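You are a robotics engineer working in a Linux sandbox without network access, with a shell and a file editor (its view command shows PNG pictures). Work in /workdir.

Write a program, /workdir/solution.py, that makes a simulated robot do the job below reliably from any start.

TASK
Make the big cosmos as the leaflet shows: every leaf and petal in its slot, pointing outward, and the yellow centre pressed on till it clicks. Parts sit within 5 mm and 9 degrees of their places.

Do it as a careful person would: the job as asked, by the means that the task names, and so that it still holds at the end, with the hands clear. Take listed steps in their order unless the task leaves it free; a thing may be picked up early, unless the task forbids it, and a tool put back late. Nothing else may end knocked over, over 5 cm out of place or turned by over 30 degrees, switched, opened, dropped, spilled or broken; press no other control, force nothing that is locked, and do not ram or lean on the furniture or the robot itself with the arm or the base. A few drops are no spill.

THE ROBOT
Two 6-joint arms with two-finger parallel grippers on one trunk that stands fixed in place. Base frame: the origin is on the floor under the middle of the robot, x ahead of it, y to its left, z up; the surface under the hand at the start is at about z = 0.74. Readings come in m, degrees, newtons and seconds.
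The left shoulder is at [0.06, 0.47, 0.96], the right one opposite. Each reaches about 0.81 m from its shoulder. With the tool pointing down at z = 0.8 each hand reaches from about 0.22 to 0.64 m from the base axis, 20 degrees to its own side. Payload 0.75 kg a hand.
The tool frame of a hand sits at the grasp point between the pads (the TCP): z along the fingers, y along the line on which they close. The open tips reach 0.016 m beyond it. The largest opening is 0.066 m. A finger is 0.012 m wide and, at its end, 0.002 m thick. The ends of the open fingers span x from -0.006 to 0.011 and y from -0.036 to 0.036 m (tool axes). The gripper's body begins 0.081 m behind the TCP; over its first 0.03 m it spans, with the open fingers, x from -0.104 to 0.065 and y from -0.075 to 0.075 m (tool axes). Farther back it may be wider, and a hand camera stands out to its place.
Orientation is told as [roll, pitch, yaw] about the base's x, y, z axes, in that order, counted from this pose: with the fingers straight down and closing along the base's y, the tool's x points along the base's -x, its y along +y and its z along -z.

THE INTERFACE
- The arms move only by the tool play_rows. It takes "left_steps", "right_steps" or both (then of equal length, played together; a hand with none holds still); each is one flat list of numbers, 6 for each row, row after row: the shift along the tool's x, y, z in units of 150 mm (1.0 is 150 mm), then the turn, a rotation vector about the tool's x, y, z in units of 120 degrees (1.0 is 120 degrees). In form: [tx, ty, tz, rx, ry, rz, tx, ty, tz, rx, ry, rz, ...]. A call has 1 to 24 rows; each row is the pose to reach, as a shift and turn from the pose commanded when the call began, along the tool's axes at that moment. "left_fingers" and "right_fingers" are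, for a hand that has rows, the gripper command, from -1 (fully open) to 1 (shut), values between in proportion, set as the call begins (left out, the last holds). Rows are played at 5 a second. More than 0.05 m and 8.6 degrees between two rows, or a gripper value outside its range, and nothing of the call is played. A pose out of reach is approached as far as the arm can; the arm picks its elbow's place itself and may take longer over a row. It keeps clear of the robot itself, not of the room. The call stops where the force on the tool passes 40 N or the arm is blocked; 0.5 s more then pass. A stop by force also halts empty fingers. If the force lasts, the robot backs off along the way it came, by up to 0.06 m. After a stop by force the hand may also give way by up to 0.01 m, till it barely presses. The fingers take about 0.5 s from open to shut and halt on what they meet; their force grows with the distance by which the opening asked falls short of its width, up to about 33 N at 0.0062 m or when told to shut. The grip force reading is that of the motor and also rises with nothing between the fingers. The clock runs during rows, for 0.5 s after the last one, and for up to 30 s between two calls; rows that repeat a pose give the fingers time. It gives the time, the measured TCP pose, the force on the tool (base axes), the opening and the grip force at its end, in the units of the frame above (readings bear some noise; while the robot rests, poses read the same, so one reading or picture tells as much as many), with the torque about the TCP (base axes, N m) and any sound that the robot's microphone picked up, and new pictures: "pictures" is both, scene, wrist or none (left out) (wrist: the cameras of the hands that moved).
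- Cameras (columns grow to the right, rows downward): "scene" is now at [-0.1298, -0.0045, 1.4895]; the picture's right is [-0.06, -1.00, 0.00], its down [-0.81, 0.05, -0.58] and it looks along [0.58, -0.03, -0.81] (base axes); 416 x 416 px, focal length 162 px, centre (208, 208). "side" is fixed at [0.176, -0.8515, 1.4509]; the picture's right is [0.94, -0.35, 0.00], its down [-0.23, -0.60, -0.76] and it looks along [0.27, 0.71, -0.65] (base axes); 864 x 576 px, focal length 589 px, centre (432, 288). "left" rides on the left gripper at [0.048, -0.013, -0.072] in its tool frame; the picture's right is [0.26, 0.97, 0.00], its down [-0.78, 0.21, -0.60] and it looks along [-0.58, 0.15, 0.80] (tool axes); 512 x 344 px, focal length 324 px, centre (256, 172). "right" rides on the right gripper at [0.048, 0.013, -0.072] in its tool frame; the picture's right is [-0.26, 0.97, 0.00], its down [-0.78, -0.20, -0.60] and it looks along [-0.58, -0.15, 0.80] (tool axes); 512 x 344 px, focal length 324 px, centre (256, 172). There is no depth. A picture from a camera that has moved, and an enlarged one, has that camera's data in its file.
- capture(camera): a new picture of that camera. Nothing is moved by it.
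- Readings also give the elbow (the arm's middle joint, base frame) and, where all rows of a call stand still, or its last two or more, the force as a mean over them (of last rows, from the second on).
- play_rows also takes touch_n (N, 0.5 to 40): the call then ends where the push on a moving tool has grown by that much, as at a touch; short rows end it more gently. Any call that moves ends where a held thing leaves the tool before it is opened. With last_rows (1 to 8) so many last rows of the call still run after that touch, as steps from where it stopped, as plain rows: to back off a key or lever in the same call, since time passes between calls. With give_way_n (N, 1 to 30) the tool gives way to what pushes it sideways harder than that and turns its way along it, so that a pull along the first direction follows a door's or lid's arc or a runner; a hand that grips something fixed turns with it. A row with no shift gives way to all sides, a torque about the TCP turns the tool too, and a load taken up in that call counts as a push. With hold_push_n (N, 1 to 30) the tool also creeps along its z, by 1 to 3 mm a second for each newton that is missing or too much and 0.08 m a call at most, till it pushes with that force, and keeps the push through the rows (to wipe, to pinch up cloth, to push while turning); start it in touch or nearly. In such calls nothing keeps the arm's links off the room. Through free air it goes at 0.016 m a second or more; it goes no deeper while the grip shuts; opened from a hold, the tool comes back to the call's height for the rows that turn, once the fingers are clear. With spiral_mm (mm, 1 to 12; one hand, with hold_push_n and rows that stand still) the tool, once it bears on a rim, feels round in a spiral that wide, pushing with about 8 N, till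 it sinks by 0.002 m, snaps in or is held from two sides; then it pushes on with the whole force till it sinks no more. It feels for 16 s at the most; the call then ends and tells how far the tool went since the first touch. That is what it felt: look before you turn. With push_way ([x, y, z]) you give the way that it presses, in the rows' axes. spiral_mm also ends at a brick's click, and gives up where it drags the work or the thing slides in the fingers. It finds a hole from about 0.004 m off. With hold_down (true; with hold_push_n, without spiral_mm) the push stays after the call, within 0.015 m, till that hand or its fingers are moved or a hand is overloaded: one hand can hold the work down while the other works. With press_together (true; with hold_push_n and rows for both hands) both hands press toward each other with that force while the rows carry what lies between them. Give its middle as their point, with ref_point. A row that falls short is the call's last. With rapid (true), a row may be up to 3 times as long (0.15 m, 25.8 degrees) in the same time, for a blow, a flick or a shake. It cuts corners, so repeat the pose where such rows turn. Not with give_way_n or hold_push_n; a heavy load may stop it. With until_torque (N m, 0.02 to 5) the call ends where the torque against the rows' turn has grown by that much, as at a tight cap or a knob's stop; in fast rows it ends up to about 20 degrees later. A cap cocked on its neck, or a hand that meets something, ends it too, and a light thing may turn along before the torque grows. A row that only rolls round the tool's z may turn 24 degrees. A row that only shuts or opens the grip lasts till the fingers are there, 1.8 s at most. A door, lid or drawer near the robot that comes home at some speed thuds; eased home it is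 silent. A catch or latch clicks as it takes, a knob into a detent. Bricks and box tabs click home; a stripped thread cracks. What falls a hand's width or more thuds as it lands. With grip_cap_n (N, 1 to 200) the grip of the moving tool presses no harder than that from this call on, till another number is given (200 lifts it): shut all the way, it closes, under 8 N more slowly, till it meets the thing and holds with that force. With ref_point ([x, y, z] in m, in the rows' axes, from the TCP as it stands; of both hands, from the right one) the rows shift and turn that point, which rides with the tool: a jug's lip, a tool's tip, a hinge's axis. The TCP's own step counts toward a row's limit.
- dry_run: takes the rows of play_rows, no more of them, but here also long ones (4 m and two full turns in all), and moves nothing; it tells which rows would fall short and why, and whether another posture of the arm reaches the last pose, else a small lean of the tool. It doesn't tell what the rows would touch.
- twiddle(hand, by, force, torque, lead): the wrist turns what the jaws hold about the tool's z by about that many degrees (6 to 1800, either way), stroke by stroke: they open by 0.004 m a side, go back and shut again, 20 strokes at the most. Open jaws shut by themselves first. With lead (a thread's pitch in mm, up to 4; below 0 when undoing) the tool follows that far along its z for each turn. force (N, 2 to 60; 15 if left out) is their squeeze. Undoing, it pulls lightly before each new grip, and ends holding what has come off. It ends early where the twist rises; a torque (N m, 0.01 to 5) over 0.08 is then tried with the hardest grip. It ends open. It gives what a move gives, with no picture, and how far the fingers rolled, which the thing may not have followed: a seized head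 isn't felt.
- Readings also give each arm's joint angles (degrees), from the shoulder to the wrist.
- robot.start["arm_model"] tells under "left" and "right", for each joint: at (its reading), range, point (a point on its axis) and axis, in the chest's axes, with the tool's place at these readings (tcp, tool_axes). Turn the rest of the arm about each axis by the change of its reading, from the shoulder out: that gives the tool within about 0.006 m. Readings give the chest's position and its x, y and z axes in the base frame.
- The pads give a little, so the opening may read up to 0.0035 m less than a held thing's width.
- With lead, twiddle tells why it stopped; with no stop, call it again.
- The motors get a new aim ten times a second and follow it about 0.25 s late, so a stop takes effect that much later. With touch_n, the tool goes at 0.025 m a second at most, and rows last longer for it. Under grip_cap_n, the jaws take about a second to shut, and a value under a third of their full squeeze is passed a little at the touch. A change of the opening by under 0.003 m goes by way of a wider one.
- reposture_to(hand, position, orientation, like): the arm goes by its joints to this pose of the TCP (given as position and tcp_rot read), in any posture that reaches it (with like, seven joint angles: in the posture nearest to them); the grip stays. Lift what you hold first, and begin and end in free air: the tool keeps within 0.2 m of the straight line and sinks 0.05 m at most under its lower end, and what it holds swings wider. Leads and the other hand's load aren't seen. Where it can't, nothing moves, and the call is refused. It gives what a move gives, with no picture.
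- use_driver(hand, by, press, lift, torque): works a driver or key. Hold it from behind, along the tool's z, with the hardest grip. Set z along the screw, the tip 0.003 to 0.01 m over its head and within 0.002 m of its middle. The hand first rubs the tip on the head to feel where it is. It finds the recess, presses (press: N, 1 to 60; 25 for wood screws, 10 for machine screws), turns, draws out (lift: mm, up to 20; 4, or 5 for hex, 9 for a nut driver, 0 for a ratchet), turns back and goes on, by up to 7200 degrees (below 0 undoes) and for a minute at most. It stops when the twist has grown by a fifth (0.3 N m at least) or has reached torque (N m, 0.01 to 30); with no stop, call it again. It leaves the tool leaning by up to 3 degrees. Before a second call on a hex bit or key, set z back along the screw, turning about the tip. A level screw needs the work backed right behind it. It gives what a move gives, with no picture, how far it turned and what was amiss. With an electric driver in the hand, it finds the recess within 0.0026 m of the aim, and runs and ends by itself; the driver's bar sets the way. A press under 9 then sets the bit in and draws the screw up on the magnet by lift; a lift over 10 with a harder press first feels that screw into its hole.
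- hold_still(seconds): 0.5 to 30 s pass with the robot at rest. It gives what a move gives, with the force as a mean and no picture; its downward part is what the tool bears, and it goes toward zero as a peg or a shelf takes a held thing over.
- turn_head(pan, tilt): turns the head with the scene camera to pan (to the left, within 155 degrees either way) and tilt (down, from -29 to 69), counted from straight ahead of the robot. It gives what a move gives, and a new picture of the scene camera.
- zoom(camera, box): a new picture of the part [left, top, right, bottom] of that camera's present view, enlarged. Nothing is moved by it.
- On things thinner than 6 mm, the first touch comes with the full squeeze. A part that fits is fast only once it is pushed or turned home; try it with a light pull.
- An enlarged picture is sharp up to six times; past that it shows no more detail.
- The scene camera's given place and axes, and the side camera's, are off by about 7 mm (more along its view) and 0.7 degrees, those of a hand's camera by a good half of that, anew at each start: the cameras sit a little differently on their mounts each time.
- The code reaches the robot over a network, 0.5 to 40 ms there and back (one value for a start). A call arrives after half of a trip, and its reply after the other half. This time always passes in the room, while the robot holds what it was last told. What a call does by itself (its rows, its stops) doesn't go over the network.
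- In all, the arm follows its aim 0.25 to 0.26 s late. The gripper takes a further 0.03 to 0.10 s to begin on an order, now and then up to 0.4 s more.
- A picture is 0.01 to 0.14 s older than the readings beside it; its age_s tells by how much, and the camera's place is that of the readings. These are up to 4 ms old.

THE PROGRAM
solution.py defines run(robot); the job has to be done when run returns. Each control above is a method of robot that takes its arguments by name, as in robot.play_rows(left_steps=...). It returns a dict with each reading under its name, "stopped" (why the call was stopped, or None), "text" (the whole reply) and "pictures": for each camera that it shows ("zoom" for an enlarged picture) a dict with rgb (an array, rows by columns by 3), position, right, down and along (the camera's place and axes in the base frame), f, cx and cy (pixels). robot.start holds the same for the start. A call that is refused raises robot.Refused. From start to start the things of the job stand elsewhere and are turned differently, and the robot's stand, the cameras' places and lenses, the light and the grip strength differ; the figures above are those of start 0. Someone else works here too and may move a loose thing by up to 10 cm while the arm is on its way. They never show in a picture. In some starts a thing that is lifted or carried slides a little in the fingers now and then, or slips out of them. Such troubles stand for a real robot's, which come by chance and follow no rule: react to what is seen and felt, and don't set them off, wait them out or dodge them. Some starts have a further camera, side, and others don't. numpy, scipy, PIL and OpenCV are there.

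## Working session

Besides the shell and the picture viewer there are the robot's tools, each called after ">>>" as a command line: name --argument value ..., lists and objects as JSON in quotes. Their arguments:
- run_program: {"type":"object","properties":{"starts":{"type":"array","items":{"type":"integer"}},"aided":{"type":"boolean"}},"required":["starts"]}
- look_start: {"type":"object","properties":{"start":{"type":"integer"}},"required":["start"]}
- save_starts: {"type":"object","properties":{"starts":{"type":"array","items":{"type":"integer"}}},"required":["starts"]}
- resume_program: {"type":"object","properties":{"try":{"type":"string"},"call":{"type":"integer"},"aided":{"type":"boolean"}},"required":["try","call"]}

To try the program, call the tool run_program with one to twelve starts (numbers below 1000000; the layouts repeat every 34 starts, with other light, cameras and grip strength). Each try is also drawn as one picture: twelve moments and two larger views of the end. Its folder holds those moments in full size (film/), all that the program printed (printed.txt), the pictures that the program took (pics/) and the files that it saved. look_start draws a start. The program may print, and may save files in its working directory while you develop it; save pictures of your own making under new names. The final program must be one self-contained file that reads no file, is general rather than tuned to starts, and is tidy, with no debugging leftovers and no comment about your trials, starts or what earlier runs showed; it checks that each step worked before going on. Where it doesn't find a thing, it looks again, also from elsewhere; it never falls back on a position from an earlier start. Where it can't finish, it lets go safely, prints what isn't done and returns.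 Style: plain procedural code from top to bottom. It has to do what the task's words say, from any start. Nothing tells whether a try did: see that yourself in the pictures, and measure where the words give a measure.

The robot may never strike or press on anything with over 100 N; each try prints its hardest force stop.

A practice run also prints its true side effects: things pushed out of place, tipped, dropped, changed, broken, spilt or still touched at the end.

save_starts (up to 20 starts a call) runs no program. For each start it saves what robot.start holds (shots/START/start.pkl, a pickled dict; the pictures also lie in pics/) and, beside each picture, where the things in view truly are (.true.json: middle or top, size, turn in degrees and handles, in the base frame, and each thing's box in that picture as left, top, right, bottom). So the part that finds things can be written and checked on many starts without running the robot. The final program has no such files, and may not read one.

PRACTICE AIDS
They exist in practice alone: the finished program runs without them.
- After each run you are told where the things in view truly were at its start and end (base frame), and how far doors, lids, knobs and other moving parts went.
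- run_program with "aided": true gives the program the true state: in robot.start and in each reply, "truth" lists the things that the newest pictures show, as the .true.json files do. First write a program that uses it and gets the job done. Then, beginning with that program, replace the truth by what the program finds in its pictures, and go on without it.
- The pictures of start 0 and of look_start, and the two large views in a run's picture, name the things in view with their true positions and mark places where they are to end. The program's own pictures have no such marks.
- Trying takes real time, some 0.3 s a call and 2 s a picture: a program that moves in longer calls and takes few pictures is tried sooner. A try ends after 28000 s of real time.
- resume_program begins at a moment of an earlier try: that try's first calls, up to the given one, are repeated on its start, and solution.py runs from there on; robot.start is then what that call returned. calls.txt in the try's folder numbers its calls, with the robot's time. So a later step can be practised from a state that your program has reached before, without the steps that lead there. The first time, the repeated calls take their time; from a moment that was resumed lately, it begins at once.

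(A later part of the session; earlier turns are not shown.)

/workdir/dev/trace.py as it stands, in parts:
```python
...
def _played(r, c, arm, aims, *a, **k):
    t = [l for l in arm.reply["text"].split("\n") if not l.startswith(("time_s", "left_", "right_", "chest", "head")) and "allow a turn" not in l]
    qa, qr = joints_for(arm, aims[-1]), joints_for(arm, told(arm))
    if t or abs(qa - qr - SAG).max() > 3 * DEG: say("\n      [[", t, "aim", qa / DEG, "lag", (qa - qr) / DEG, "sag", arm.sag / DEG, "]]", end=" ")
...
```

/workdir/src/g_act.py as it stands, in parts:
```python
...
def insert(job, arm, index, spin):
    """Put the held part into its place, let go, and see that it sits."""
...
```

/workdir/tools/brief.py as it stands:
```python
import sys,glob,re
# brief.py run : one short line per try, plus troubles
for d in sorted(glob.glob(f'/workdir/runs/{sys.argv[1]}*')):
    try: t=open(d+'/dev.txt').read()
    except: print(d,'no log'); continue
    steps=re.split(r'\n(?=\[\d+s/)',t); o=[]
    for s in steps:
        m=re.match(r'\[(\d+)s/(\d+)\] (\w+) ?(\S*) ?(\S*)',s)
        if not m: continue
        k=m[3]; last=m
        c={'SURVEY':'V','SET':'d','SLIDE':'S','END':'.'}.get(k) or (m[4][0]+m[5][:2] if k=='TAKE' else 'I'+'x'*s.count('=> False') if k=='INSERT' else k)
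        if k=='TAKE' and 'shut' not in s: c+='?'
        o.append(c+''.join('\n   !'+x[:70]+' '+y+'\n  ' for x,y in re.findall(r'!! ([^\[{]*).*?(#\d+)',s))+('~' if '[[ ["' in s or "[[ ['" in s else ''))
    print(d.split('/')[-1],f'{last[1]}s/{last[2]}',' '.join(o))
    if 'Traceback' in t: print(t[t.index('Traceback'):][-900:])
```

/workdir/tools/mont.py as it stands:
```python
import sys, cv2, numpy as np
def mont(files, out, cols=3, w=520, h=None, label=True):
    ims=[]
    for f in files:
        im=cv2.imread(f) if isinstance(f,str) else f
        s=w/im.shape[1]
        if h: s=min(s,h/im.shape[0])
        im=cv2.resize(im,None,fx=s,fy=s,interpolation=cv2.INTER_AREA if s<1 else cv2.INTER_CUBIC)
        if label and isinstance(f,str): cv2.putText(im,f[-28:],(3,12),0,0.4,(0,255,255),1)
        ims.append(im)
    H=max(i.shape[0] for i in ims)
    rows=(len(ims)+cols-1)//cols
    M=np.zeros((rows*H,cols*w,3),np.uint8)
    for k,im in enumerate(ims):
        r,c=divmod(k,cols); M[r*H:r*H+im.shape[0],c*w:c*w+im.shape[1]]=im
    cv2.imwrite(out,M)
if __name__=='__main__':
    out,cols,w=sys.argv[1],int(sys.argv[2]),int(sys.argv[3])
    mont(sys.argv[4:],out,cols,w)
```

>>> run_program --starts '[3,4,6,7,11,12,13,14,15]' --aided true

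```text
start 3: the program ran to its end; ended at 1397 s after 1041 calls; force stops 0; side effects: none; picture: runs/027_start3/film.png
truly, at the start (base frame, m): flower stand middle [0.484, 0.022, 0.816], turned -89.0 degrees; large petal middle [0.336, 0.47, 0.742], turned 37.0 degrees; large petal middle [0.343, 0.31, 0.767], turned 3.0 degrees; large petal middle [0.347, 0.24, 0.767], turned 3.0 degrees; large petal middle [0.339, -0.019, 0.742], turned -113.0 degrees; large petal middle [0.597, 0.363, 0.742], turned 3.0 degrees; large petal middle [0.484, 0.32, 0.767], turned 0.0 degrees; large petal middle [0.484, 0.25, 0.767], turned 0.0 degrees; large petal middle [0.485, 0.157, 0.752], turned 172.0 degrees; small petal middle [0.298, -0.137, 0.752], turned -73.0 degrees; small petal middle [0.45, -0.11, 0.742], turned 13.0 degrees; small petal middle [0.619, -0.112, 0.742], turned -15.0 degrees; small petal middle [0.591, -0.208, 0.742], turned -55.0 degrees; small petal middle [0.554, -0.283, 0.742], turned 121.0 degrees; crepe leaf middle [0.451, -0.241, 0.77], turned -11.0 degrees; crepe leaf middle [0.563, -0.44, 0.742], turned -78.0 degrees
truly, at the end (base frame, m): flower stand middle [0.418, 0.028, 0.816], turned 143.0 degrees; large petal middle [0.471, 0.099, 0.872], turned 53.0 degrees; large petal middle [0.365, -0.042, 0.872], turned -127.0 degrees; large petal middle [0.404, 0.116, 0.872], turned 98.0 degrees; large petal middle [0.43, -0.059, 0.872], turned -82.0 degrees; large petal middle [0.489, -0.024, 0.872], turned -37.0 degrees; large petal middle [0.33, 0.016, 0.872], turned -172.0 degrees; large petal middle [0.505, 0.041, 0.872], turned 8.0 degrees; large petal middle [0.347, 0.081, 0.872], turned 143.0 degrees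; small petal middle [0.466, 0.044, 0.877], turned 17.0 degrees; small petal middle [0.386, -0.012, 0.878], turned -126.0 degrees; small petal middle [0.37, 0.045, 0.877], turned 161.0 degrees; small petal middle [0.418, 0.079, 0.877], turned 89.0 degrees; small petal middle [0.447, -0.013, 0.877], turned -55.0 degrees; crepe leaf middle [0.36, 0.115, 0.781], turned 123.0 degrees; crepe leaf middle [0.517, -0.001, 0.781], turned -17.0 degrees
the fingers missed the large part
the small part was lost from sight
the small part was lost from sight

start 4: the program did not end by itself; ended at 999 s after 674 calls; force stops 0; side effects: none; picture: runs/027_start4/film.png
truly, at the start (base frame, m): flower stand middle [0.495, -0.007, 0.816], turned -48.0 degrees; large petal middle [0.325, 0.465, 0.742], turned -32.0 degrees; large petal middle [0.345, 0.312, 0.767], turned 0.0 degrees; large petal middle [0.345, 0.242, 0.767], turned 0.0 degrees; large petal middle [0.345, 0.172, 0.767], turned 0.0 degrees; large petal middle [0.517, 0.392, 0.767], turned 8.0 degrees; large petal middle [0.527, 0.323, 0.767], turned 8.0 degrees; large petal middle [0.537, 0.254, 0.767], turned 8.0 degrees; large petal middle [0.547, 0.184, 0.767], turned 8.0 degrees; small petal middle [0.351, -0.076, 0.742], turned -32.0 degrees; small petal middle [0.385, -0.436, 0.742], turned -81.0 degrees; small petal middle [0.303, 0.065, 0.742], turned 90.0 degrees; small petal middle [0.281, -0.238, 0.743], turned 72.0 degrees; small petal middle [0.301, -0.448, 0.742], turned -73.0 degrees; crepe leaf middle [0.48, -0.326, 0.744], turned -111.0 degrees; crepe leaf middle [0.514, -0.171, 0.742], turned 58.0 degrees
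truly, at the end (base frame, m): flower stand middle [0.349, -0.006, 0.816], turned 9.0 degrees; large petal middle [0.261, -0.02, 0.872], turned -171.0 degrees; large petal middle [0.278, 0.046, 0.872], turned 144.0 degrees; large petal middle [0.296, -0.078, 0.872], turned -126.0 degrees; large petal middle [0.401, 0.065, 0.872], turned 54.0 degrees; large petal middle [0.336, 0.081, 0.872], turned 99.0 degrees; large petal middle [0.362, -0.094, 0.872], turned -81.0 degrees; large petal middle [0.42, -0.059, 0.872], turned -36.0 degrees; large petal middle [0.436, 0.007, 0.872], turned 9.0 degrees; small petal middle [0.337, -0.363, 0.752], turned 89.0 degrees; small petal middle [0.385, -0.436, 0.742], turned -81.0 degrees; small petal middle [0.444, -0.284, 0.762], turned 89.0 degrees; small petal middle [0.348, -0.291, 0.752], turned 160.0 degrees; small petal middle [0.301, -0.448, 0.742], turned -73.0 degrees; crepe leaf middle [0.297, -0.045, 0.815], turned -126.0 degrees; crepe leaf middle [0.451, -0.027, 0.781], turned -11.0 degrees
the small part is not in the hand as it should be

start 6: the program did not end by itself; ended at 1039 s after 714 calls; force stops 0; side effects: none; picture: runs/027_start6/film.png
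truly, at the start (base frame, m): flower stand middle [0.501, 0.092, 0.816], turned 144.0 degrees; large petal middle [0.335, 0.459, 0.752], turned -153.0 degrees; large petal middle [0.315, 0.141, 0.742], turned 154.0 degrees; large petal middle [0.344, 0.359, 0.767], turned 4.0 degrees; large petal middle [0.348, 0.289, 0.767], turned 4.0 degrees; large petal middle [0.551, 0.528, 0.752], turned -140.0 degrees; large petal middle [0.549, 0.399, 0.767], turned 8.0 degrees; large petal middle [0.559, 0.33, 0.767], turned 8.0 degrees; large petal middle [0.569, 0.26, 0.767], turned 8.0 degrees; small petal middle [0.326, -0.061, 0.772], turned 9.0 degrees; small petal middle [0.303, 0.04, 0.742], turned 168.0 degrees; small petal middle [0.347, -0.144, 0.752], turned 172.0 degrees; small petal middle [0.409, -0.353, 0.742], turned 99.0 degrees; small petal middle [0.559, -0.193, 0.742], turned -129.0 degrees; crepe leaf middle [0.677, -0.123, 0.742], turned -83.0 degrees; crepe leaf middle [0.312, -0.402, 0.742], turned -132.0 degrees
truly, at the end (base frame, m): flower stand middle [0.333, 0.118, 0.816], turned 107.0 degrees; large petal middle [0.248, 0.093, 0.872], turned -163.0 degrees; large petal middle [0.291, 0.041, 0.872], turned -118.0 degrees; large petal middle [0.358, 0.034, 0.872], turned -73.0 degrees; large petal middle [0.308, 0.203, 0.872], turned 107.0 degrees; large petal middle [0.255, 0.16, 0.872], turned 152.0 degrees; large petal middle [0.375, 0.196, 0.872], turned 62.0 degrees; large petal middle [0.418, 0.143, 0.872], turned 17.0 degrees; large petal middle [0.411, 0.076, 0.872], turned -28.0 degrees; small petal middle [0.332, 0.068, 0.877], turned -91.0 degrees; small petal middle [0.284, 0.103, 0.877], turned -163.0 degrees; small petal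 middle [0.347, -0.143, 0.752], turned 170.0 degrees; small petal middle [0.363, 0.159, 0.877], turned 53.0 degrees; small petal middle [0.559, -0.193, 0.742], turned -129.0 degrees; crepe leaf middle [0.339, 0.222, 0.781], turned 87.0 degrees; crepe leaf middle [0.395, 0.035, 0.781], turned -53.0 degrees

start 7: the program ran to its end; ended at 1141 s after 820 calls; force stops 0; side effects: none; picture: runs/027_start7/film.png
truly, at the start (base frame, m): flower stand middle [0.569, -0.1, 0.816], turned 3.0 degrees; large petal middle [0.354, 0.43, 0.745], turned -155.0 degrees; large petal middle [0.404, 0.32, 0.767], turned 0.0 degrees; large petal middle [0.404, 0.25, 0.767], turned 0.0 degrees; large petal middle [0.404, 0.18, 0.767], turned 0.0 degrees; large petal middle [0.61, 0.45, 0.742], turned 77.0 degrees; large petal middle [0.534, 0.32, 0.767], turned 0.0 degrees; large petal middle [0.435, 0.07, 0.742], turned -77.0 degrees; large petal middle [0.552, 0.186, 0.752], turned 157.0 degrees; small petal middle [0.306, -0.337, 0.742], turned 100.0 degrees; small petal middle [0.343, -0.242, 0.752], turned -13.0 degrees; small petal middle [0.407, -0.078, 0.742], turned 176.0 degrees; small petal middle [0.392, -0.3, 0.772], turned 0.0 degrees; small petal middle [0.365, -0.467, 0.742], turned -149.0 degrees; crepe leaf middle [0.625, -0.257, 0.742], turned 110.0 degrees; crepe leaf middle [0.471, -0.377, 0.752], turned 89.0 degrees
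truly, at the end (base frame, m): flower stand middle [0.389, -0.034, 0.816], turned -47.0 degrees; large petal middle [0.33, 0.031, 0.872], turned 133.0 degrees; large petal middle [0.324, -0.094, 0.872], turned -137.0 degrees; large petal middle [0.301, -0.03, 0.872], turned 178.0 degrees; large petal middle [0.449, -0.099, 0.872], turned -47.0 degrees; large petal middle [0.385, -0.122, 0.872], turned -92.0 degrees; large petal middle [0.455, 0.026, 0.872], turned 43.0 degrees; large petal middle [0.478, -0.038, 0.872], turned -2.0 degrees; large petal middle [0.393, 0.054, 0.872], turned 88.0 degrees; small petal middle [0.426, 0.001, 0.877], turned 43.0 degrees; small petal middle [0.38, -0.084, 0.877], turned -101.0 degrees; small petal middle [0.368, 0.012, 0.877], turned 115.0 degrees; small petal middle [0.339, -0.039, 0.877], turned -173.0 degrees; small petal middle [0.433, -0.06, 0.878], turned -29.0 degrees; crepe leaf middle [0.43, -0.13, 0.781], turned -67.0 degrees; crepe leaf middle [0.297, 0.014, 0.781], turned 153.0 degrees

start 11: the program ran to its end; ended at 1675 s after 1165 calls; force stops 0; side effects: none; picture: runs/027_start11/film.png
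truly, at the start (base frame, m): flower stand middle [0.558, -0.142, 0.816], turned -99.0 degrees; large petal middle [0.389, 0.212, 0.767], turned 3.0 degrees; large petal middle [0.392, 0.142, 0.767], turned 3.0 degrees; large petal middle [0.396, 0.072, 0.767], turned 3.0 degrees; large petal middle [0.35, -0.217, 0.742], turned 166.0 degrees; large petal middle [0.636, 0.138, 0.742], turned -87.0 degrees; large petal middle [0.595, 0.263, 0.742], turned 100.0 degrees; large petal middle [0.527, 0.128, 0.767], turned 1.0 degrees; large petal middle [0.528, 0.058, 0.767], turned 1.0 degrees; small petal middle [0.317, -0.32, 0.742], turned -109.0 degrees; small petal middle [0.37, -0.088, 0.742], turned 119.0 degrees; small petal middle [0.463, -0.285, 0.742], turned 65.0 degrees; small petal middle [0.697, -0.283, 0.742], turned 41.0 degrees; small petal middle [0.489, -0.629, 0.742], turned 168.0 degrees; crepe leaf middle [0.543, -0.45, 0.77], turned 15.0 degrees; crepe leaf middle [0.589, -0.27, 0.742], turned -5.0 degrees
truly, at the end (base frame, m): flower stand middle [0.467, -0.16, 0.816], turned -36.0 degrees; large petal middle [0.38, -0.174, 0.872], turned -171.0 degrees; large petal middle [0.539, -0.212, 0.872], turned -36.0 degrees; large petal middle [0.519, -0.088, 0.872], turned 54.0 degrees; large petal middle [0.555, -0.146, 0.872], turned 9.0 degrees; large petal middle [0.415, -0.232, 0.872], turned -126.0 degrees; large petal middle [0.481, -0.247, 0.872], turned -81.0 degrees; large petal middle [0.395, -0.109, 0.872], turned 144.0 degrees; large petal middle [0.453, -0.073, 0.872], turned 99.0 degrees; small petal middle [0.437, -0.119, 0.877], turned 126.0 degrees; small petal middle [0.516, -0.175, 0.877], turned -18.0 degrees; small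 petal middle [0.497, -0.119, 0.877], turned 54.0 degrees; small petal middle [0.419, -0.176, 0.877], turned -162.0 degrees; small petal middle [0.467, -0.211, 0.877], turned -90.0 degrees; crepe leaf middle [0.526, -0.246, 0.781], turned -56.0 degrees; crepe leaf middle [0.367, -0.131, 0.781], turned 164.0 degrees

start 12: the program ran to its end; ended at 1314 s after 916 calls; force stops 0; side effects: none; picture: runs/027_start12/film.png
truly, at the start (base frame, m): flower stand middle [0.485, -0.011, 0.816], turned -174.0 degrees; large petal middle [0.354, 0.39, 0.767], turned 0.0 degrees; large petal middle [0.354, 0.32, 0.767], turned 0.0 degrees; large petal middle [0.354, 0.25, 0.767], turned 0.0 degrees; large petal middle [0.312, 0.144, 0.744], turned -22.0 degrees; large petal middle [0.57, 0.442, 0.742], turned -88.0 degrees; large petal middle [0.484, 0.32, 0.767], turned 0.0 degrees; large petal middle [0.484, 0.25, 0.767], turned 0.0 degrees; large petal middle [0.548, 0.163, 0.742], turned 7.0 degrees; small petal middle [0.32, -0.006, 0.742], turned 70.0 degrees; small petal middle [0.65, -0.044, 0.742], turned -2.0 degrees; small petal middle [0.363, -0.481, 0.742], turned 105.0 degrees; small petal middle [0.322, -0.121, 0.745], turned -141.0 degrees; small petal middle [0.556, -0.282, 0.742], turned -141.0 degrees; crepe leaf middle [0.451, -0.238, 0.77], turned 5.0 degrees; crepe leaf middle [0.457, -0.308, 0.77], turned 5.0 degrees
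truly, at the end (base frame, m): flower stand middle [0.402, -0.045, 0.816], turned -32.0 degrees; large petal middle [0.316, -0.065, 0.872], turned -167.0 degrees; large petal middle [0.381, 0.041, 0.872], turned 103.0 degrees; large petal middle [0.448, 0.031, 0.872], turned 58.0 degrees; large petal middle [0.477, -0.091, 0.872], turned -32.0 degrees; large petal middle [0.488, -0.024, 0.872], turned 13.0 degrees; large petal middle [0.327, 0.002, 0.872], turned 148.0 degrees; large petal middle [0.423, -0.131, 0.872], turned -77.0 degrees; large petal middle [0.355, -0.12, 0.872], turned -122.0 degrees; small petal middle [0.406, -0.096, 0.877], turned -86.0 degrees; small petal middle [0.355, -0.064, 0.877], turned -158.0 degrees; small petal middle [0.451, -0.057, 0.877], turned -14.0 degrees; small petal middle [0.429, -0.002, 0.877], turned 58.0 degrees; small petal middle [0.369, -0.006, 0.877], turned 130.0 degrees; crepe leaf middle [0.467, -0.126, 0.781], turned -52.0 degrees; crepe leaf middle [0.3, -0.024, 0.781], turned 168.0 degrees
something is in the right hand's way
something is in the right hand's way
something is in the right hand's way

start 13: the program ran to its end; ended at 1426 s after 996 calls; force stops 0; side effects: none; picture: runs/027_start13/film.png
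truly, at the start (base frame, m): flower stand middle [0.525, -0.088, 0.816], turned 169.0 degrees; large petal middle [0.369, -0.064, 0.742], turned -87.0 degrees; large petal middle [0.339, 0.232, 0.752], turned 86.0 degrees; large petal middle [0.345, 0.377, 0.745], turned 23.0 degrees; large petal middle [0.41, 0.134, 0.767], turned 1.0 degrees; large petal middle [0.544, 0.364, 0.767], turned 1.0 degrees; large petal middle [0.545, 0.294, 0.767], turned 1.0 degrees; large petal middle [0.546, 0.224, 0.767], turned 1.0 degrees; large petal middle [0.531, 0.093, 0.742], turned -148.0 degrees; small petal middle [0.319, -0.336, 0.742], turned -114.0 degrees; small petal middle [0.392, -0.25, 0.772], turned 0.0 degrees; small petal middle [0.583, -0.221, 0.742], turned -165.0 degrees; small petal middle [0.401, -0.373, 0.752], turned -126.0 degrees; small petal middle [0.345, -0.493, 0.742], turned -88.0 degrees; crepe leaf middle [0.517, -0.481, 0.742], turned 9.0 degrees; crepe leaf middle [0.718, -0.269, 0.742], turned 137.0 degrees
truly, at the end (base frame, m): flower stand middle [0.437, -0.08, 0.816], turned 35.0 degrees; large petal middle [0.387, -0.008, 0.872], turned 125.0 degrees; large petal middle [0.453, 0.006, 0.872], turned 80.0 degrees; large petal middle [0.51, -0.03, 0.872], turned 35.0 degrees; large petal middle [0.422, -0.167, 0.872], turned -100.0 degrees; large petal middle [0.35, -0.065, 0.872], turned 170.0 degrees; large petal middle [0.524, -0.097, 0.872], turned -10.0 degrees; large petal middle [0.365, -0.131, 0.872], turned -145.0 degrees; large petal middle [0.488, -0.153, 0.872], turned -55.0 degrees; small petal middle [0.485, -0.097, 0.877], turned -19.0 degrees; small petal middle [0.468, -0.04, 0.877], turned 53.0 degrees; small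 petal middle [0.389, -0.095, 0.877], turned -163.0 degrees; small petal middle [0.436, -0.131, 0.877], turned -91.0 degrees; small petal middle [0.408, -0.039, 0.877], turned 125.0 degrees; crepe leaf middle [0.538, -0.054, 0.781], turned 15.0 degrees; crepe leaf middle [0.377, -0.166, 0.781], turned -125.0 degrees
the right arm was stopped: stopped in row 4 (right hand): the arm was blocked; the commanded pose is now the measured one
the right arm did not get where it was sent
the right arm was stopped: stopped in row 24 (right hand): the arm was blocked; the commanded pose is now the measured one
the large part was lost from sight
the large part was lost from sight

start 14: the program ran to its end; ended at 1436 s after 1035 calls; force stops 2, the hardest at 40 N; side effects: none; picture: runs/027_start14/film.png
truly, at the start (base frame, m): flower stand middle [0.506, -0.035, 0.816], turned -6.0 degrees; large petal middle [0.294, 0.381, 0.743], turned 76.0 degrees; large petal middle [0.355, 0.272, 0.767], turned -1.0 degrees; large petal middle [0.354, 0.202, 0.767], turned -1.0 degrees; large petal middle [0.353, 0.132, 0.767], turned -1.0 degrees; large petal middle [0.562, 0.343, 0.767], turned -15.0 degrees; large petal middle [0.544, 0.275, 0.767], turned -15.0 degrees; large petal middle [0.311, 0.027, 0.742], turned -93.0 degrees; large petal middle [0.508, 0.14, 0.767], turned -15.0 degrees; small petal middle [0.457, -0.165, 0.742], turned 130.0 degrees; small petal middle [0.35, -0.246, 0.772], turned 3.0 degrees; small petal middle [0.353, -0.296, 0.772], turned 3.0 degrees; small petal middle [0.568, -0.46, 0.742], turned -168.0 degrees; small petal middle [0.69, -0.25, 0.742], turned 19.0 degrees; crepe leaf middle [0.348, -0.097,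 0.742], turned -84.0 degrees; crepe leaf middle [0.333, -0.49, 0.742], turned 147.0 degrees
truly, at the end (base frame, m): flower stand middle [0.414, -0.082, 0.816], turned -53.0 degrees; large petal middle [0.343, -0.135, 0.872], turned -143.0 degrees; large petal middle [0.428, 0.005, 0.872], turned 82.0 degrees; large petal middle [0.362, -0.011, 0.872], turned 127.0 degrees; large petal middle [0.402, -0.17, 0.872], turned -98.0 degrees; large petal middle [0.485, -0.029, 0.872], turned 37.0 degrees; large petal middle [0.327, -0.069, 0.872], turned 172.0 degrees; large petal middle [0.467, -0.153, 0.872], turned -53.0 degrees; large petal middle [0.502, -0.095, 0.872], turned -8.0 degrees; small petal middle [0.4, -0.131, 0.877], turned -107.0 degrees; small petal middle [0.455, -0.052, 0.877], turned 37.0 degrees; small petal middle [0.399, -0.034, 0.877], turned 109.0 degrees; small petal middle [0.456, -0.111, 0.877], turned -35.0 degrees; small petal middle [0.364, -0.083, 0.877], turned -179.0 degrees; crepe leaf middle [0.328, -0.025, 0.781], turned 147.0 degrees; crepe leaf middle [0.445, -0.182, 0.781], turned -73.0 degrees
the left arm was stopped: stopped in row 4 (left hand): the force on the tool passed its limit at 40 N (the readings are from after the stop); the commanded pose is now the measured one
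the left arm was stopped: stopped in row 4 (left hand): the force on the tool passed its limit at 40 N (the readings are from after the stop); the commanded pose is now the measured one

start 15: the program ran to its end; ended at 1457 s after 1034 calls; force stops 0; side effects: none; picture: runs/027_start15/film.png
truly, at the start (base frame, m): flower stand middle [0.613, -0.051, 0.816], turned -111.0 degrees; large petal middle [0.457, 0.357, 0.767], turned 1.0 degrees; large petal middle [0.458, 0.287, 0.767], turned 1.0 degrees; large petal middle [0.459, 0.217, 0.767], turned 1.0 degrees; large petal middle [0.46, 0.147, 0.767], turned 1.0 degrees; large petal middle [0.67, 0.383, 0.742], turned -55.0 degrees; large petal middle [0.732, 0.257, 0.742], turned -86.0 degrees; large petal middle [0.444, 0.001, 0.742], turned -119.0 degrees; large petal middle [0.598, 0.142, 0.767], turned 0.0 degrees; small petal middle [0.461, -0.412, 0.744], turned 86.0 degrees; small petal middle [0.671, -0.53, 0.742], turned -70.0 degrees; small petal middle [0.457, -0.096, 0.742], turned 106.0 degrees; small petal middle [0.414, -0.329, 0.752], turned 14.0 degrees; small petal middle [0.519, -0.541, 0.742], turned -64.0 degrees; crepe leaf middle [0.647, -0.202, 0.742], turned 82.0 degrees; crepe leaf middle [0.596, -0.383, 0.744], turned 98.0 degrees
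truly, at the end (base frame, m): flower stand middle [0.428, 0.026, 0.816], turned -109.0 degrees; large petal middle [0.344, 0.054, 0.872], turned 161.0 degrees; large petal middle [0.349, -0.014, 0.872], turned -154.0 degrees; large petal middle [0.512, -0.002, 0.872], turned -19.0 degrees; large petal middle [0.456, 0.11, 0.872], turned 71.0 degrees; large petal middle [0.507, 0.065, 0.872], turned 26.0 degrees; large petal middle [0.389, 0.105, 0.872], turned 116.0 degrees; large petal middle [0.468, -0.053, 0.872], turned -64.0 degrees; large petal middle [0.4, -0.058, 0.872], turned -109.0 degrees; small petal middle [0.458, 0.067, 0.877], turned 53.0 degrees; small petal middle [0.399, 0.067, 0.877], turned 125.0 degrees; small petal middle [0.38, 0.01, 0.878], turned -163.0 degrees; small petal middle [0.428, -0.025, 0.877], turned -91.0 degrees; small petal middle [0.476, 0.01, 0.877], turned -19.0 degrees; crepe leaf middle [0.363, -0.055, 0.781], turned -129.0 degrees; crepe leaf middle [0.426, 0.13, 0.781], turned 91.0 degrees
something is in the left hand's way
something is in the right hand's way
```

```bash
cd /workdir; python tools/brief.py 027 | cut -c1-900; for s in 4 6; do ls runs/027_start$s; tail -c 400 runs/027_start$s/printed.txt; tail -3 runs/027_start$s/calls.txt | cut -c1-200; done; dmesg 2>/dev/null | tail -5; free -m
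```

```text
027_start11 2312s/1675 V rle I S V rle d rle I V rla I rsm d rla I lla d rla I lla d rla I lla d rla d rla Ixxx lla d rla d rla Ixx lla d rla d rla I rsm d S V lla d rla d rla? rla I V rsm Ix rsm Ixx d rsm I rsm I rsm d rsm Ix S V rsm d V rsm I V rce I~ V .
027_start12 1972s/1314 V S V rle I rle I V lla d lla d lla d rsm d S V lsm d rsm?
   !something is in the right hand's way  #68
  ~ V rsm?
   !something is in the right hand's way  #73
  ~ V rsm?
   !something is in the right hand's way  #78
  ~ V rsm~ d lla Ix lla I lla I lla I lla I lla I lla I lla I V S V rsm Ix rsm I rsm I lsm I rsm I V rce I~ V .
027_start13 2092s/1426 V rle d rle d rle I S V rle?
   !the right arm was stopped: stopped in row 4 (right hand): the arm was  #32
  
   !the right arm did not get where it was sent  #33
  
   !the right arm was stopped: stopped in row 24 (right hand): the arm was #34
  ~ V rle~ d~ rle~ I~ V lla~ d~ lla?~ lla~ d~ lla?
   !the large part was lost from sight  #71
  ~ V rla?~ lla?
   !the large part was lost from sight  #75
  ~ V lla~ d~ S~ V lla~ I~ lla~ I~ lla~ I~ lla~ I~ lla~ d~ lla~ I~ lla~ I~ lla~ I~ lla~ d~ lla~ I~ V rsm~ d~ S~ V rsm~ I~ rsm~ I~ rsm~ I~ rsm~ I~ rsm~ d~ rsm~ Ixxx~ V rce~ I~ V .
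027_start14 2104s/1436 V rle d rle I lla d S V rle d rle I V rsm d lla d S V lla I lla I lla I lla I lla I lla I S V lla Ix d
   !the left arm was stopped: stopped in row 4 (left hand): the force on t #153
  ~ V d
   !the left arm was stopped: stopped in row 4 (left hand): the force on t #155
  ~ V d~ lla~ Ixxxxxxx~ lla~ I~ V rsm~ I~ rsm~ I~ rsm~ Ix~ rsm~ d~ rsm~ I~ S~ V rsm?~ rsm~ d~ rsm~ I~ V rce~ I~ V .
027_start15 2069s/1456 V rle d rle I SEARCH V V S V rle d rle I V lla d lla d lla d lla?
   !something is in the left hand's way  #67
   V lla d rsm d S V lla I lla I lla Ixx lla I lla I lla I lla I S V lla Ixx V rsm I rsm I S V rsm I rsm? rsm I S V rsm I V S
   !something is in the right hand's way  #263
   V S V rce I~ V .
027_start3 2079s/1397 V rle I S V rle I V lla d rsm d lla d lla
   !the fingers missed the large part  #54
   V lla d S V lla I lla I lla I lla I lla Ixx lla Ixxx lla I lla I V rsm Ixx rsm Ix rsm?
   !the small part was lost from sight  #212
   V rsm?
   !the small part was lost from sight  #217
   V rsm d S V rsm I rsm Ixx S V rsm d rsm Ixx V rce I~ V .
027_start4 1573s/999 V S V rle d rle I SEARCH V V rle d lle I V rsm d lla d rsm d rsm
   !the small part is not in the hand as it should be  #67
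   V d V S V lla Ix d lla I lla Ixx lla I lla I lla I lla I lla Ix lla I V
027_start6 1594s/1015 V S V rle d rle I S V rle d lle I V lsm d lla d lla d lsm d S V lla I lla I lla I lla I lla I lla I lla I lla I V lsm I lsm I rsm I
027_start7 1765s/1140 V rle I S V rle d rle I V rsm d lla d lla d lce d S V lla I lla I lla I lla I lla Ixxx lla I lla I lla I V S V rsm I rsm I rsm I rsm I rsm I V lce I~ V .
calls.txt
dev.txt
film
film.png
pics
printed.txt
solution.py
the small part is not in the hand as it should be
672 999.4 s zoom
673 999.5 s zoom
674 999.5 s zoom
calls.txt
dev.txt
film
film.png
pics
printed.txt
solution.py
712 1038.1 s play_rows
713 1038.2 s capture
714 1038.7 s capture
               total        used        free      shared  buff/cache   available
Mem:            3987         267        3811          13          66        3720
Swap:              0           0           0
```

```bash
cd /workdir; grep -n -m14 -A1 "\[\[" runs/027_start13/dev.txt | cut -c1-520 | head -32; grep -n "TAKE right leaf" runs/027_start13/dev.txt | cut -c1-260
```

```text
14:      [[ ['stops so far: 1'] aim [  15.6   63.8   18.6   -1.9   64.3 -118.7] lag [ 0.   0.1 -0.3 -0.1  0.2  0.1] sag [-0.1 -0.6 -0.  -0.2 -0.8  0.3] ]] 
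15:      [[ ['right hand out of reach, approached as far as the arm can: row 1 (row 1: joint 2, 3 at its end (1 is at the shoulder); short by 0.017 m and 0.0 degrees)', 'stops so far: 1'] aim [  15.7   52.3   35.4   -2.    59.  -118.4] lag [  0.1 -11.4  16.7  -0.2  -5.2   0.3] sag [-0.1 -0.6 -0.  -0.2 -0.8  0.3] ]] 
16:      [[ ['right hand out of reach, approached as far as the arm can: row 1 (row 1: joint 2, 3 at its end (1 is at the shoulder); short by 0.029 m and 8.0 degrees)', 'stops so far: 1'] aim [-38.3 -10.8 114.6  -3.4  74.6   3.1] lag [-54.  -74.6  96.2  -1.5  10.2 121.8] sag [-0.1 -0.6 -0.  -0.2 -0.8  0.3] ]] 
17-  !! the right arm did not get where it was sent [0.81] {'stand': 0.99, 'part': 0.37, 'track': 2.78} #33
18:      [[ ['stops so far: 1'] aim [  15.6   63.2   18.4   -2.1   63.6 -118.4] lag [-0.1 -0.7  0.1 -0.2 -0.9  0.3] sag [-0.1 -0.6 -0.  -0.2 -0.8  0.3] ]] 
19:      [[ ['right hand out of reach, approached as far as the arm can: row 1 (row 1: joint 2, 3 at its end (1 is at the shoulder); short by 0.018 m and 0.0 degrees)', 'stops so far: 1'] aim [  15.7   51.4   35.8   -2.3   58.  -118. ] lag [  0.1 -12.3  17.3  -0.5  -6.4   0.7] sag [-0.1 -0.6 -0.  -0.2 -0.8  0.3] ]] 
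20-  !! the right arm was stopped: stopped in row 24 (right hand): the arm was blocked; the commanded pose is now the measured one [0.81] {'stand': 0.99, 'part': 0.37, 'track': 2.78} #34
21:      [[ ['stops so far: 2'] aim [-29.5  53.6  20.8  -2.3 117.2 -21.1] lag [ 0.   0.1  0.4 -0.  -0.1  0. ] sag [-0.1 -0.6 -0.  -0.2 -0.8  0.3] ]] 
22:      [[ ['right hand out of reach, approached as far as the arm can: row 1 (row 1: the arm is stretched; short by 0.01 m and 0.0 degrees)', 'stops so far: 2'] aim [-29.4  55.6  11.2  -2.5 124.8 -21.4] lag [ 0.1  0.2 -5.4 -0.1  5.  -0. ] sag [-0.1 -0.6 -0.  -0.2 -0.8  0.3] ]] 
23:      [[ ['stops so far: 2'] aim [-38.3 -10.8 114.6  -3.4  74.2   3.1] lag [ 0.1  1.   0.2 -0.3 -1.6  0.9] sag [-0.1 -0.6 -0.  -0.2 -0.8  0.3] ]] 
24-[414s/222] SURVEY #35 stand [468. -20.] 74 le0.88 la0.97 la0.95 la0.94 la0.94 la0.93 la0.92 la0.87 la0.86 sm0.99 sm0.98 sm0.98 sm0.95 sm0.91 ce0.81 in: le [9]  @133
--
26:      [[ ['stops so far: 2'] aim [ 15.8  53.7  46.7  10.7  58.3 146.9] lag [-0.3  1.4 -1.9  0.   0.  -0.1] sag [ 0.2  0.2 -0.2 -0.2 -1.2  0.5] ]] see #36 [0.99] [ 4.  2.  2. -1. -1. -1.] 
27:      [[ ['stops so far: 2'] aim [15.8 57.2 56.  -8.3 30.5 67.6] lag [-0.4  0.8 -0.  -0.3 -0.6  0. ] sag [-0.3  0.2 -0.2  0.1 -0.5 -0.1] ]] fol #37 0.81 [-0.  4.  2. -1.  2.  1.] 
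28:      [[ ['stops so far: 2'] aim [16.1 63.5 45.1 -7.6 37.9 65.5] lag [-0.3  0.5  0.3 -0.2 -0.5 -0.4] sag [-0.4  0.2  0.3 -0.3 -0.7  0.1] ]] fol #38 0.98 [ 0. -1. -0.  0.  0. -0.] 
29:      [[ ['stops so far: 2'] aim [15.6 65.2 42.5 -7.2 39.1 65.5] lag [-0.6  0.6 -0.1 -0.1 -0.3 -0.1] sag [-0.4  0.   0.5 -0.3 -0.7  0. ] ]] 
30:      [[ ['stops so far: 2'] aim [15.8 66.6 40.3 -7.1 39.8 65.9] lag [-0.4  0.6 -0.   0.1 -0.3  0.2] sag [-0.4 -0.   0.4 -0.3 -0.6  0.1] ]] 
31:      [[ ['stops so far: 2'] aim [15.8 68.1 38.1 -6.9 40.6 65.3] lag [-0.4  0.7 -0.3  0.1 -0.1 -0.4] sag [-0.4 -0.   0.4 -0.2 -0.6  0. ] ]] at [0.1 0.2 0.4] 
32-      [[ ['stops so far: 2'] aim [15.8 68.1 38.1 -6.9 40.6 65.3] lag [-0.4  0.4  0.4 -0.5 -0.7  0.2] sag [-0.4 -0.   0.3 -0.1 -0.5 -0.1] ]] shut10.9 
3:[114s/9] TAKE right leaf [ 462. -462.] up[-58   1  81] grip8 -34[-1.5  0.  20. ] askew0 cost1.29 w0.423 stand #1 0.94 [  8.2 -12.8  -2.7  -0. ] tw[ 2.9  0.3 -0.5] see #2 [1.02] [  1. -13.   1.  -1.  -2.   2.] fol #3 0.94 [ 0.  2. -0.  0. -0.  0.] fol #4 0.92
5:[172s/64] TAKE right leaf [ 425. -375.] up[-55   0  82] grip55 12f[33.  0. 37.] askew0 cost0.36 w0.476 see #6 [0.98] [ 1. -2.  1.  1.  1.  1.] fol #7 0.91 [-7. -2. -7. -1. -1. -0.] fol #8 0.91 [-0. -0.  0. -0. -0. -0.] fol #9 0.94 [-0.  0. -0.  0. -0.  0.] a
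7:[221s/98] TAKE right leaf [ 425. -375.] up[-55   0  82] grip55 12f[33.  0. 37.] askew0 cost0.36 w0.476 see #11 [0.98] [9. 1. 4. 1. 1. 0.] fol #12 0.84 [-7. -2. -7. -2.  0. -1.] fol #13 0.92 [-1. -1.  0.  1. -1.  1.] fol #14 0.94 [ 1.  0.  0.  0. -0. -0.] at 
12:[350s/179] TAKE right leaf [ 738. -277.] up[-51   3  85] grip4 -14[-2.4  0.  20. ] askew30 cost2.66 w0.584 see #31 [0.81] [ 7.  3.  4.  1. -3. -1.] 
25:[417s/222] TAKE right leaf [ 740. -277.] up[-55   0  83] grip5 -14f[-2.4  0.  20. ] askew30 cost3.05 w0.577 
42:[467s/270] TAKE right leaf [ 425. -375.] up[-55   0  82] grip54 5f[33.  0. 37.] askew0 cost0.13 w0.462 
```

```bash
cd /workdir; sed -i 's/and "allow a turn" not in l/and "allow a turn" not in l and "stops so far" not in l/' dev/trace.py; sed -n 21,31p runs/027_start4/dev.txt | cut -c1-420; python - <<'E'
import sys; sys.path.insert(0,'/workdir/tools')
from mont import mont
import glob,cv2
print(sorted(glob.glob('/workdir/runs/027_start4/pics/*.png'))[60:110])
E
sed -n 96,112p runs/027_start13/calls.txt | cut -c1-150
```

```text
[580s/299] TAKE right small [305. -54.] up[-75   1  65] grip8 -34[-1.5  0.  20. ] askew0 cost1.11 w0.485 see #50 [1.0] [-1.  1.  3. -2. -1.  0.] fol #51 0.95 [ 0.  2. -1. -0. -0.  0.] fol #52 0.94 [-0. -0. -1. -0. -0.  0.] at [ 0.4 -0.5  0.9] shut10.6 held #53 0.88 -34[-1.3 -0.2 18.5] d [-0.1  0.3 -0.4  0.5]    @189
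[617s/341] SET DOWN risk0.0 [ 325. -400.  742.] 90  @197
[646s/359] TAKE left large [286. 169.] up[-9  0 99] grip6 -24[-2.  0. 20.] askew0 cost1.12 w0.341 see #54 [0.86, 0.75] [-3.  1.  2.  2. -3. -0.] fol #55 0.52 [ 2.  5. -2. -1.  1. -0.] fol #56 0.87 [ 0. -0. -1. -0. -0.  0.] at [-0.2  0.8 -0.3] shut10.9 held #57 0.58 -26[ 0.8 -0.4 18.2] d [ 2.   0.4 -3.2  1.9]    @212
[684s/390] SET DOWN risk0.0 [375. 375. 741.] 60  @220
[709s/405] TAKE right small [289.  26.] up[-78  -3  61] grip16 -95[ 3.3  0.  17.9] askew0 cost1.31 w0.430 see #58 [0.99] [-1.  8.  3.  5.  4.  1.] fol #59 0.37 [ -1.  -7. -10.  -2.   2.   3.] fol #60 0.52 [-0.  1. -1.  4.  1.  2.] fol #61 0.58 [-1. -2.  0. -1. -4. -3.] at [-0.1 -0.5 -0.8] shut11.1 held #62 0.69 -100[ 3.9 -0.  20. ] d [ 0.5  0.4 -2.6  5.1]    @237
[748s/439] SET DOWN risk0.0 [ 425. -325.  762.] 90  @245
[771s/454] TAKE right small [ 275. -269.] up[-68 -41  60] grip6 -24[-2.  0. 20.] askew25 cost1.72 w0.371 see #63 [0.85, 0.34] [ 1. -5.  3.  3.  7. -1.] fol #64 0.97 [-1.  3.  1. -2. -0. -0.] fol #65 0.98 [-0.  0. -0. -0. -0. -0.] at [ 0.9 -0.   0.5] shut12.0 held #66 0.28 -17[-3.7  0.3 20.1] d [-0.4 -0.3  0.4  3.9]  
  !! the small part is not in the hand as it should be [0.85, 0.34] {'stand': 0.98, 'part': 0.35, 'track': 2.77} #67
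[817s/479] SURVEY #68 stand [415.  59.] -70 la0.95 la0.95 la0.95 la0.94 la0.93 la0.92 la0.92 la0.90 sm0.99 sm0.97 sm0.91 sm0.89 ce0.82 in: le [9 0]  @263
[817s/479] SET DOWN risk0.0 [ 375. -300.  742.] 150
[864s/514] SURVEY #69 stand [415.  59.] -70 la0.96 la0.96 la0.94 la0.94 la0.93 la0.92 la0.91 la0.88 sm0.98 sm0.97 sm0.94 sm0.88 sm0.84 ce0.83 in: le [9 0]  @277
['/workdir/runs/027_start4/pics/184_left.png', '/workdir/runs/027_start4/pics/185_scene.png', '/workdir/runs/027_start4/pics/190_left.png', '/workdir/runs/027_start4/pics/191_scene.png', '/workdir/runs/027_start4/pics/193_zoom.png', '/workdir/runs/027_start4/pics/194_zoom.png', '/workdir/runs/027_start4/pics/195_zoom.png', '/workdir/runs/027_start4/pics/196_zoom.png', '/workdir/runs/027_start4/pics/200_right.png', '/workdir/runs/027_start4/pics/202_right.png', '/workdir/runs/027_start4/pics/204_right.png', '/workdir/runs/027_start4/pics/211_right.png', '/workdir/runs/027_start4/pics/225_left.png', '/workdir/runs/027_start4/pics/228_left.png', '/workdir/runs/027_start4/pics/230_left.png', '/workdir/runs/027_start4/pics/237_left.png', '/workdir/runs/027_start4/pics/250_right.png', '/workdir/runs/027_start4/pics/253_right.png', '/workdir/runs/027_start4/pics/255_right.png', '/workdir/runs/027_start4/pics/258_right.png', '/workdir/runs/027_start4/pics/264_right.png', '/workdir/runs/027_start4/pics/275_right.png', '/workdir/runs/027_start4/pics/277_right.png', '/workdir/runs/027_start4/pics/279_right.png', '/workdir/runs/027_start4/pics/285_right.png', '/workdir/runs/027_start4/pics/288_zoom.png', '/workdir/runs/027_start4/pics/289_zoom.png', '/workdir/runs/027_start4/pics/290_zoom.png', '/workdir/runs/027_start4/pics/291_zoom.png', '/workdir/runs/027_start4/pics/303_zoom.png', '/workdir/runs/027_start4/pics/304_zoom.png',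 '/workdir/runs/027_start4/pics/305_zoom.png', '/workdir/runs/027_start4/pics/306_zoom.png', '/workdir/runs/027_start4/pics/309_left.png', '/workdir/runs/027_start4/pics/311_left.png', '/workdir/runs/027_start4/pics/325_zoom.png', '/workdir/runs/027_start4/pics/326_zoom.png', '/workdir/runs/027_start4/pics/327_zoom.png', '/workdir/runs/027_start4/pics/328_zoom.png', '/workdir/runs/027_start4/pics/331_left.png', '/workdir/runs/027_start4/pics/334_left.png', '/workdir/runs/027_start4/pics/336_left.png', '/workdir/runs/027_start4/pics/343_left.png', '/workdir/runs/027_start4/pics/346_left.png', '/workdir/runs/027_start4/pics/350_left.png', '/workdir/runs/027_start4/pics/351_zoom.png', '/workdir/runs/027_start4/pics/352_scene.png', '/workdir/runs/027_start4/pics/358_left.png', '/workdir/runs/027_start4/pics/359_scene.png', '/workdir/runs/027_start4/pics/371_left.png']
96 154.9 s capture
97 156.3 s play_rows
98 157.0 s play_rows
99 157.8 s play_rows
100 158.5 s play_rows
101 159.6 s play_rows
102 161.1 s play_rows
103 166.5 s play_rows
104 168.2 s play_rows
105 169.6 s play_rows
106 170.4 s play_rows
107 171.5 s play_rows
108 172.6 s play_rows
109 178.0 s play_rows
110 178.9 s play_rows
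111 178.9 s zoom
112 178.9 s zoom
```

```bash
cd /workdir; python - <<'E'
import sys; sys.path.insert(0,'/workdir/tools')
from mont import mont
import cv2,numpy as np
P='/workdir/runs/027_start4/pics/'
def mos(a): return np.hstack([cv2.imread(P+f'{k}_zoom.png') for k in (a+1,a+2)])[100:]
mont([mos(193),cv2.imread(P+'250_right.png'),cv2.imread(P+'253_right.png'),cv2.imread(P+'258_right.png'),cv2.imread(P+'264_right.png'),mos(288)],'/workdir/tmp/a.png',3,620)
E
```

```text
(no output)
```

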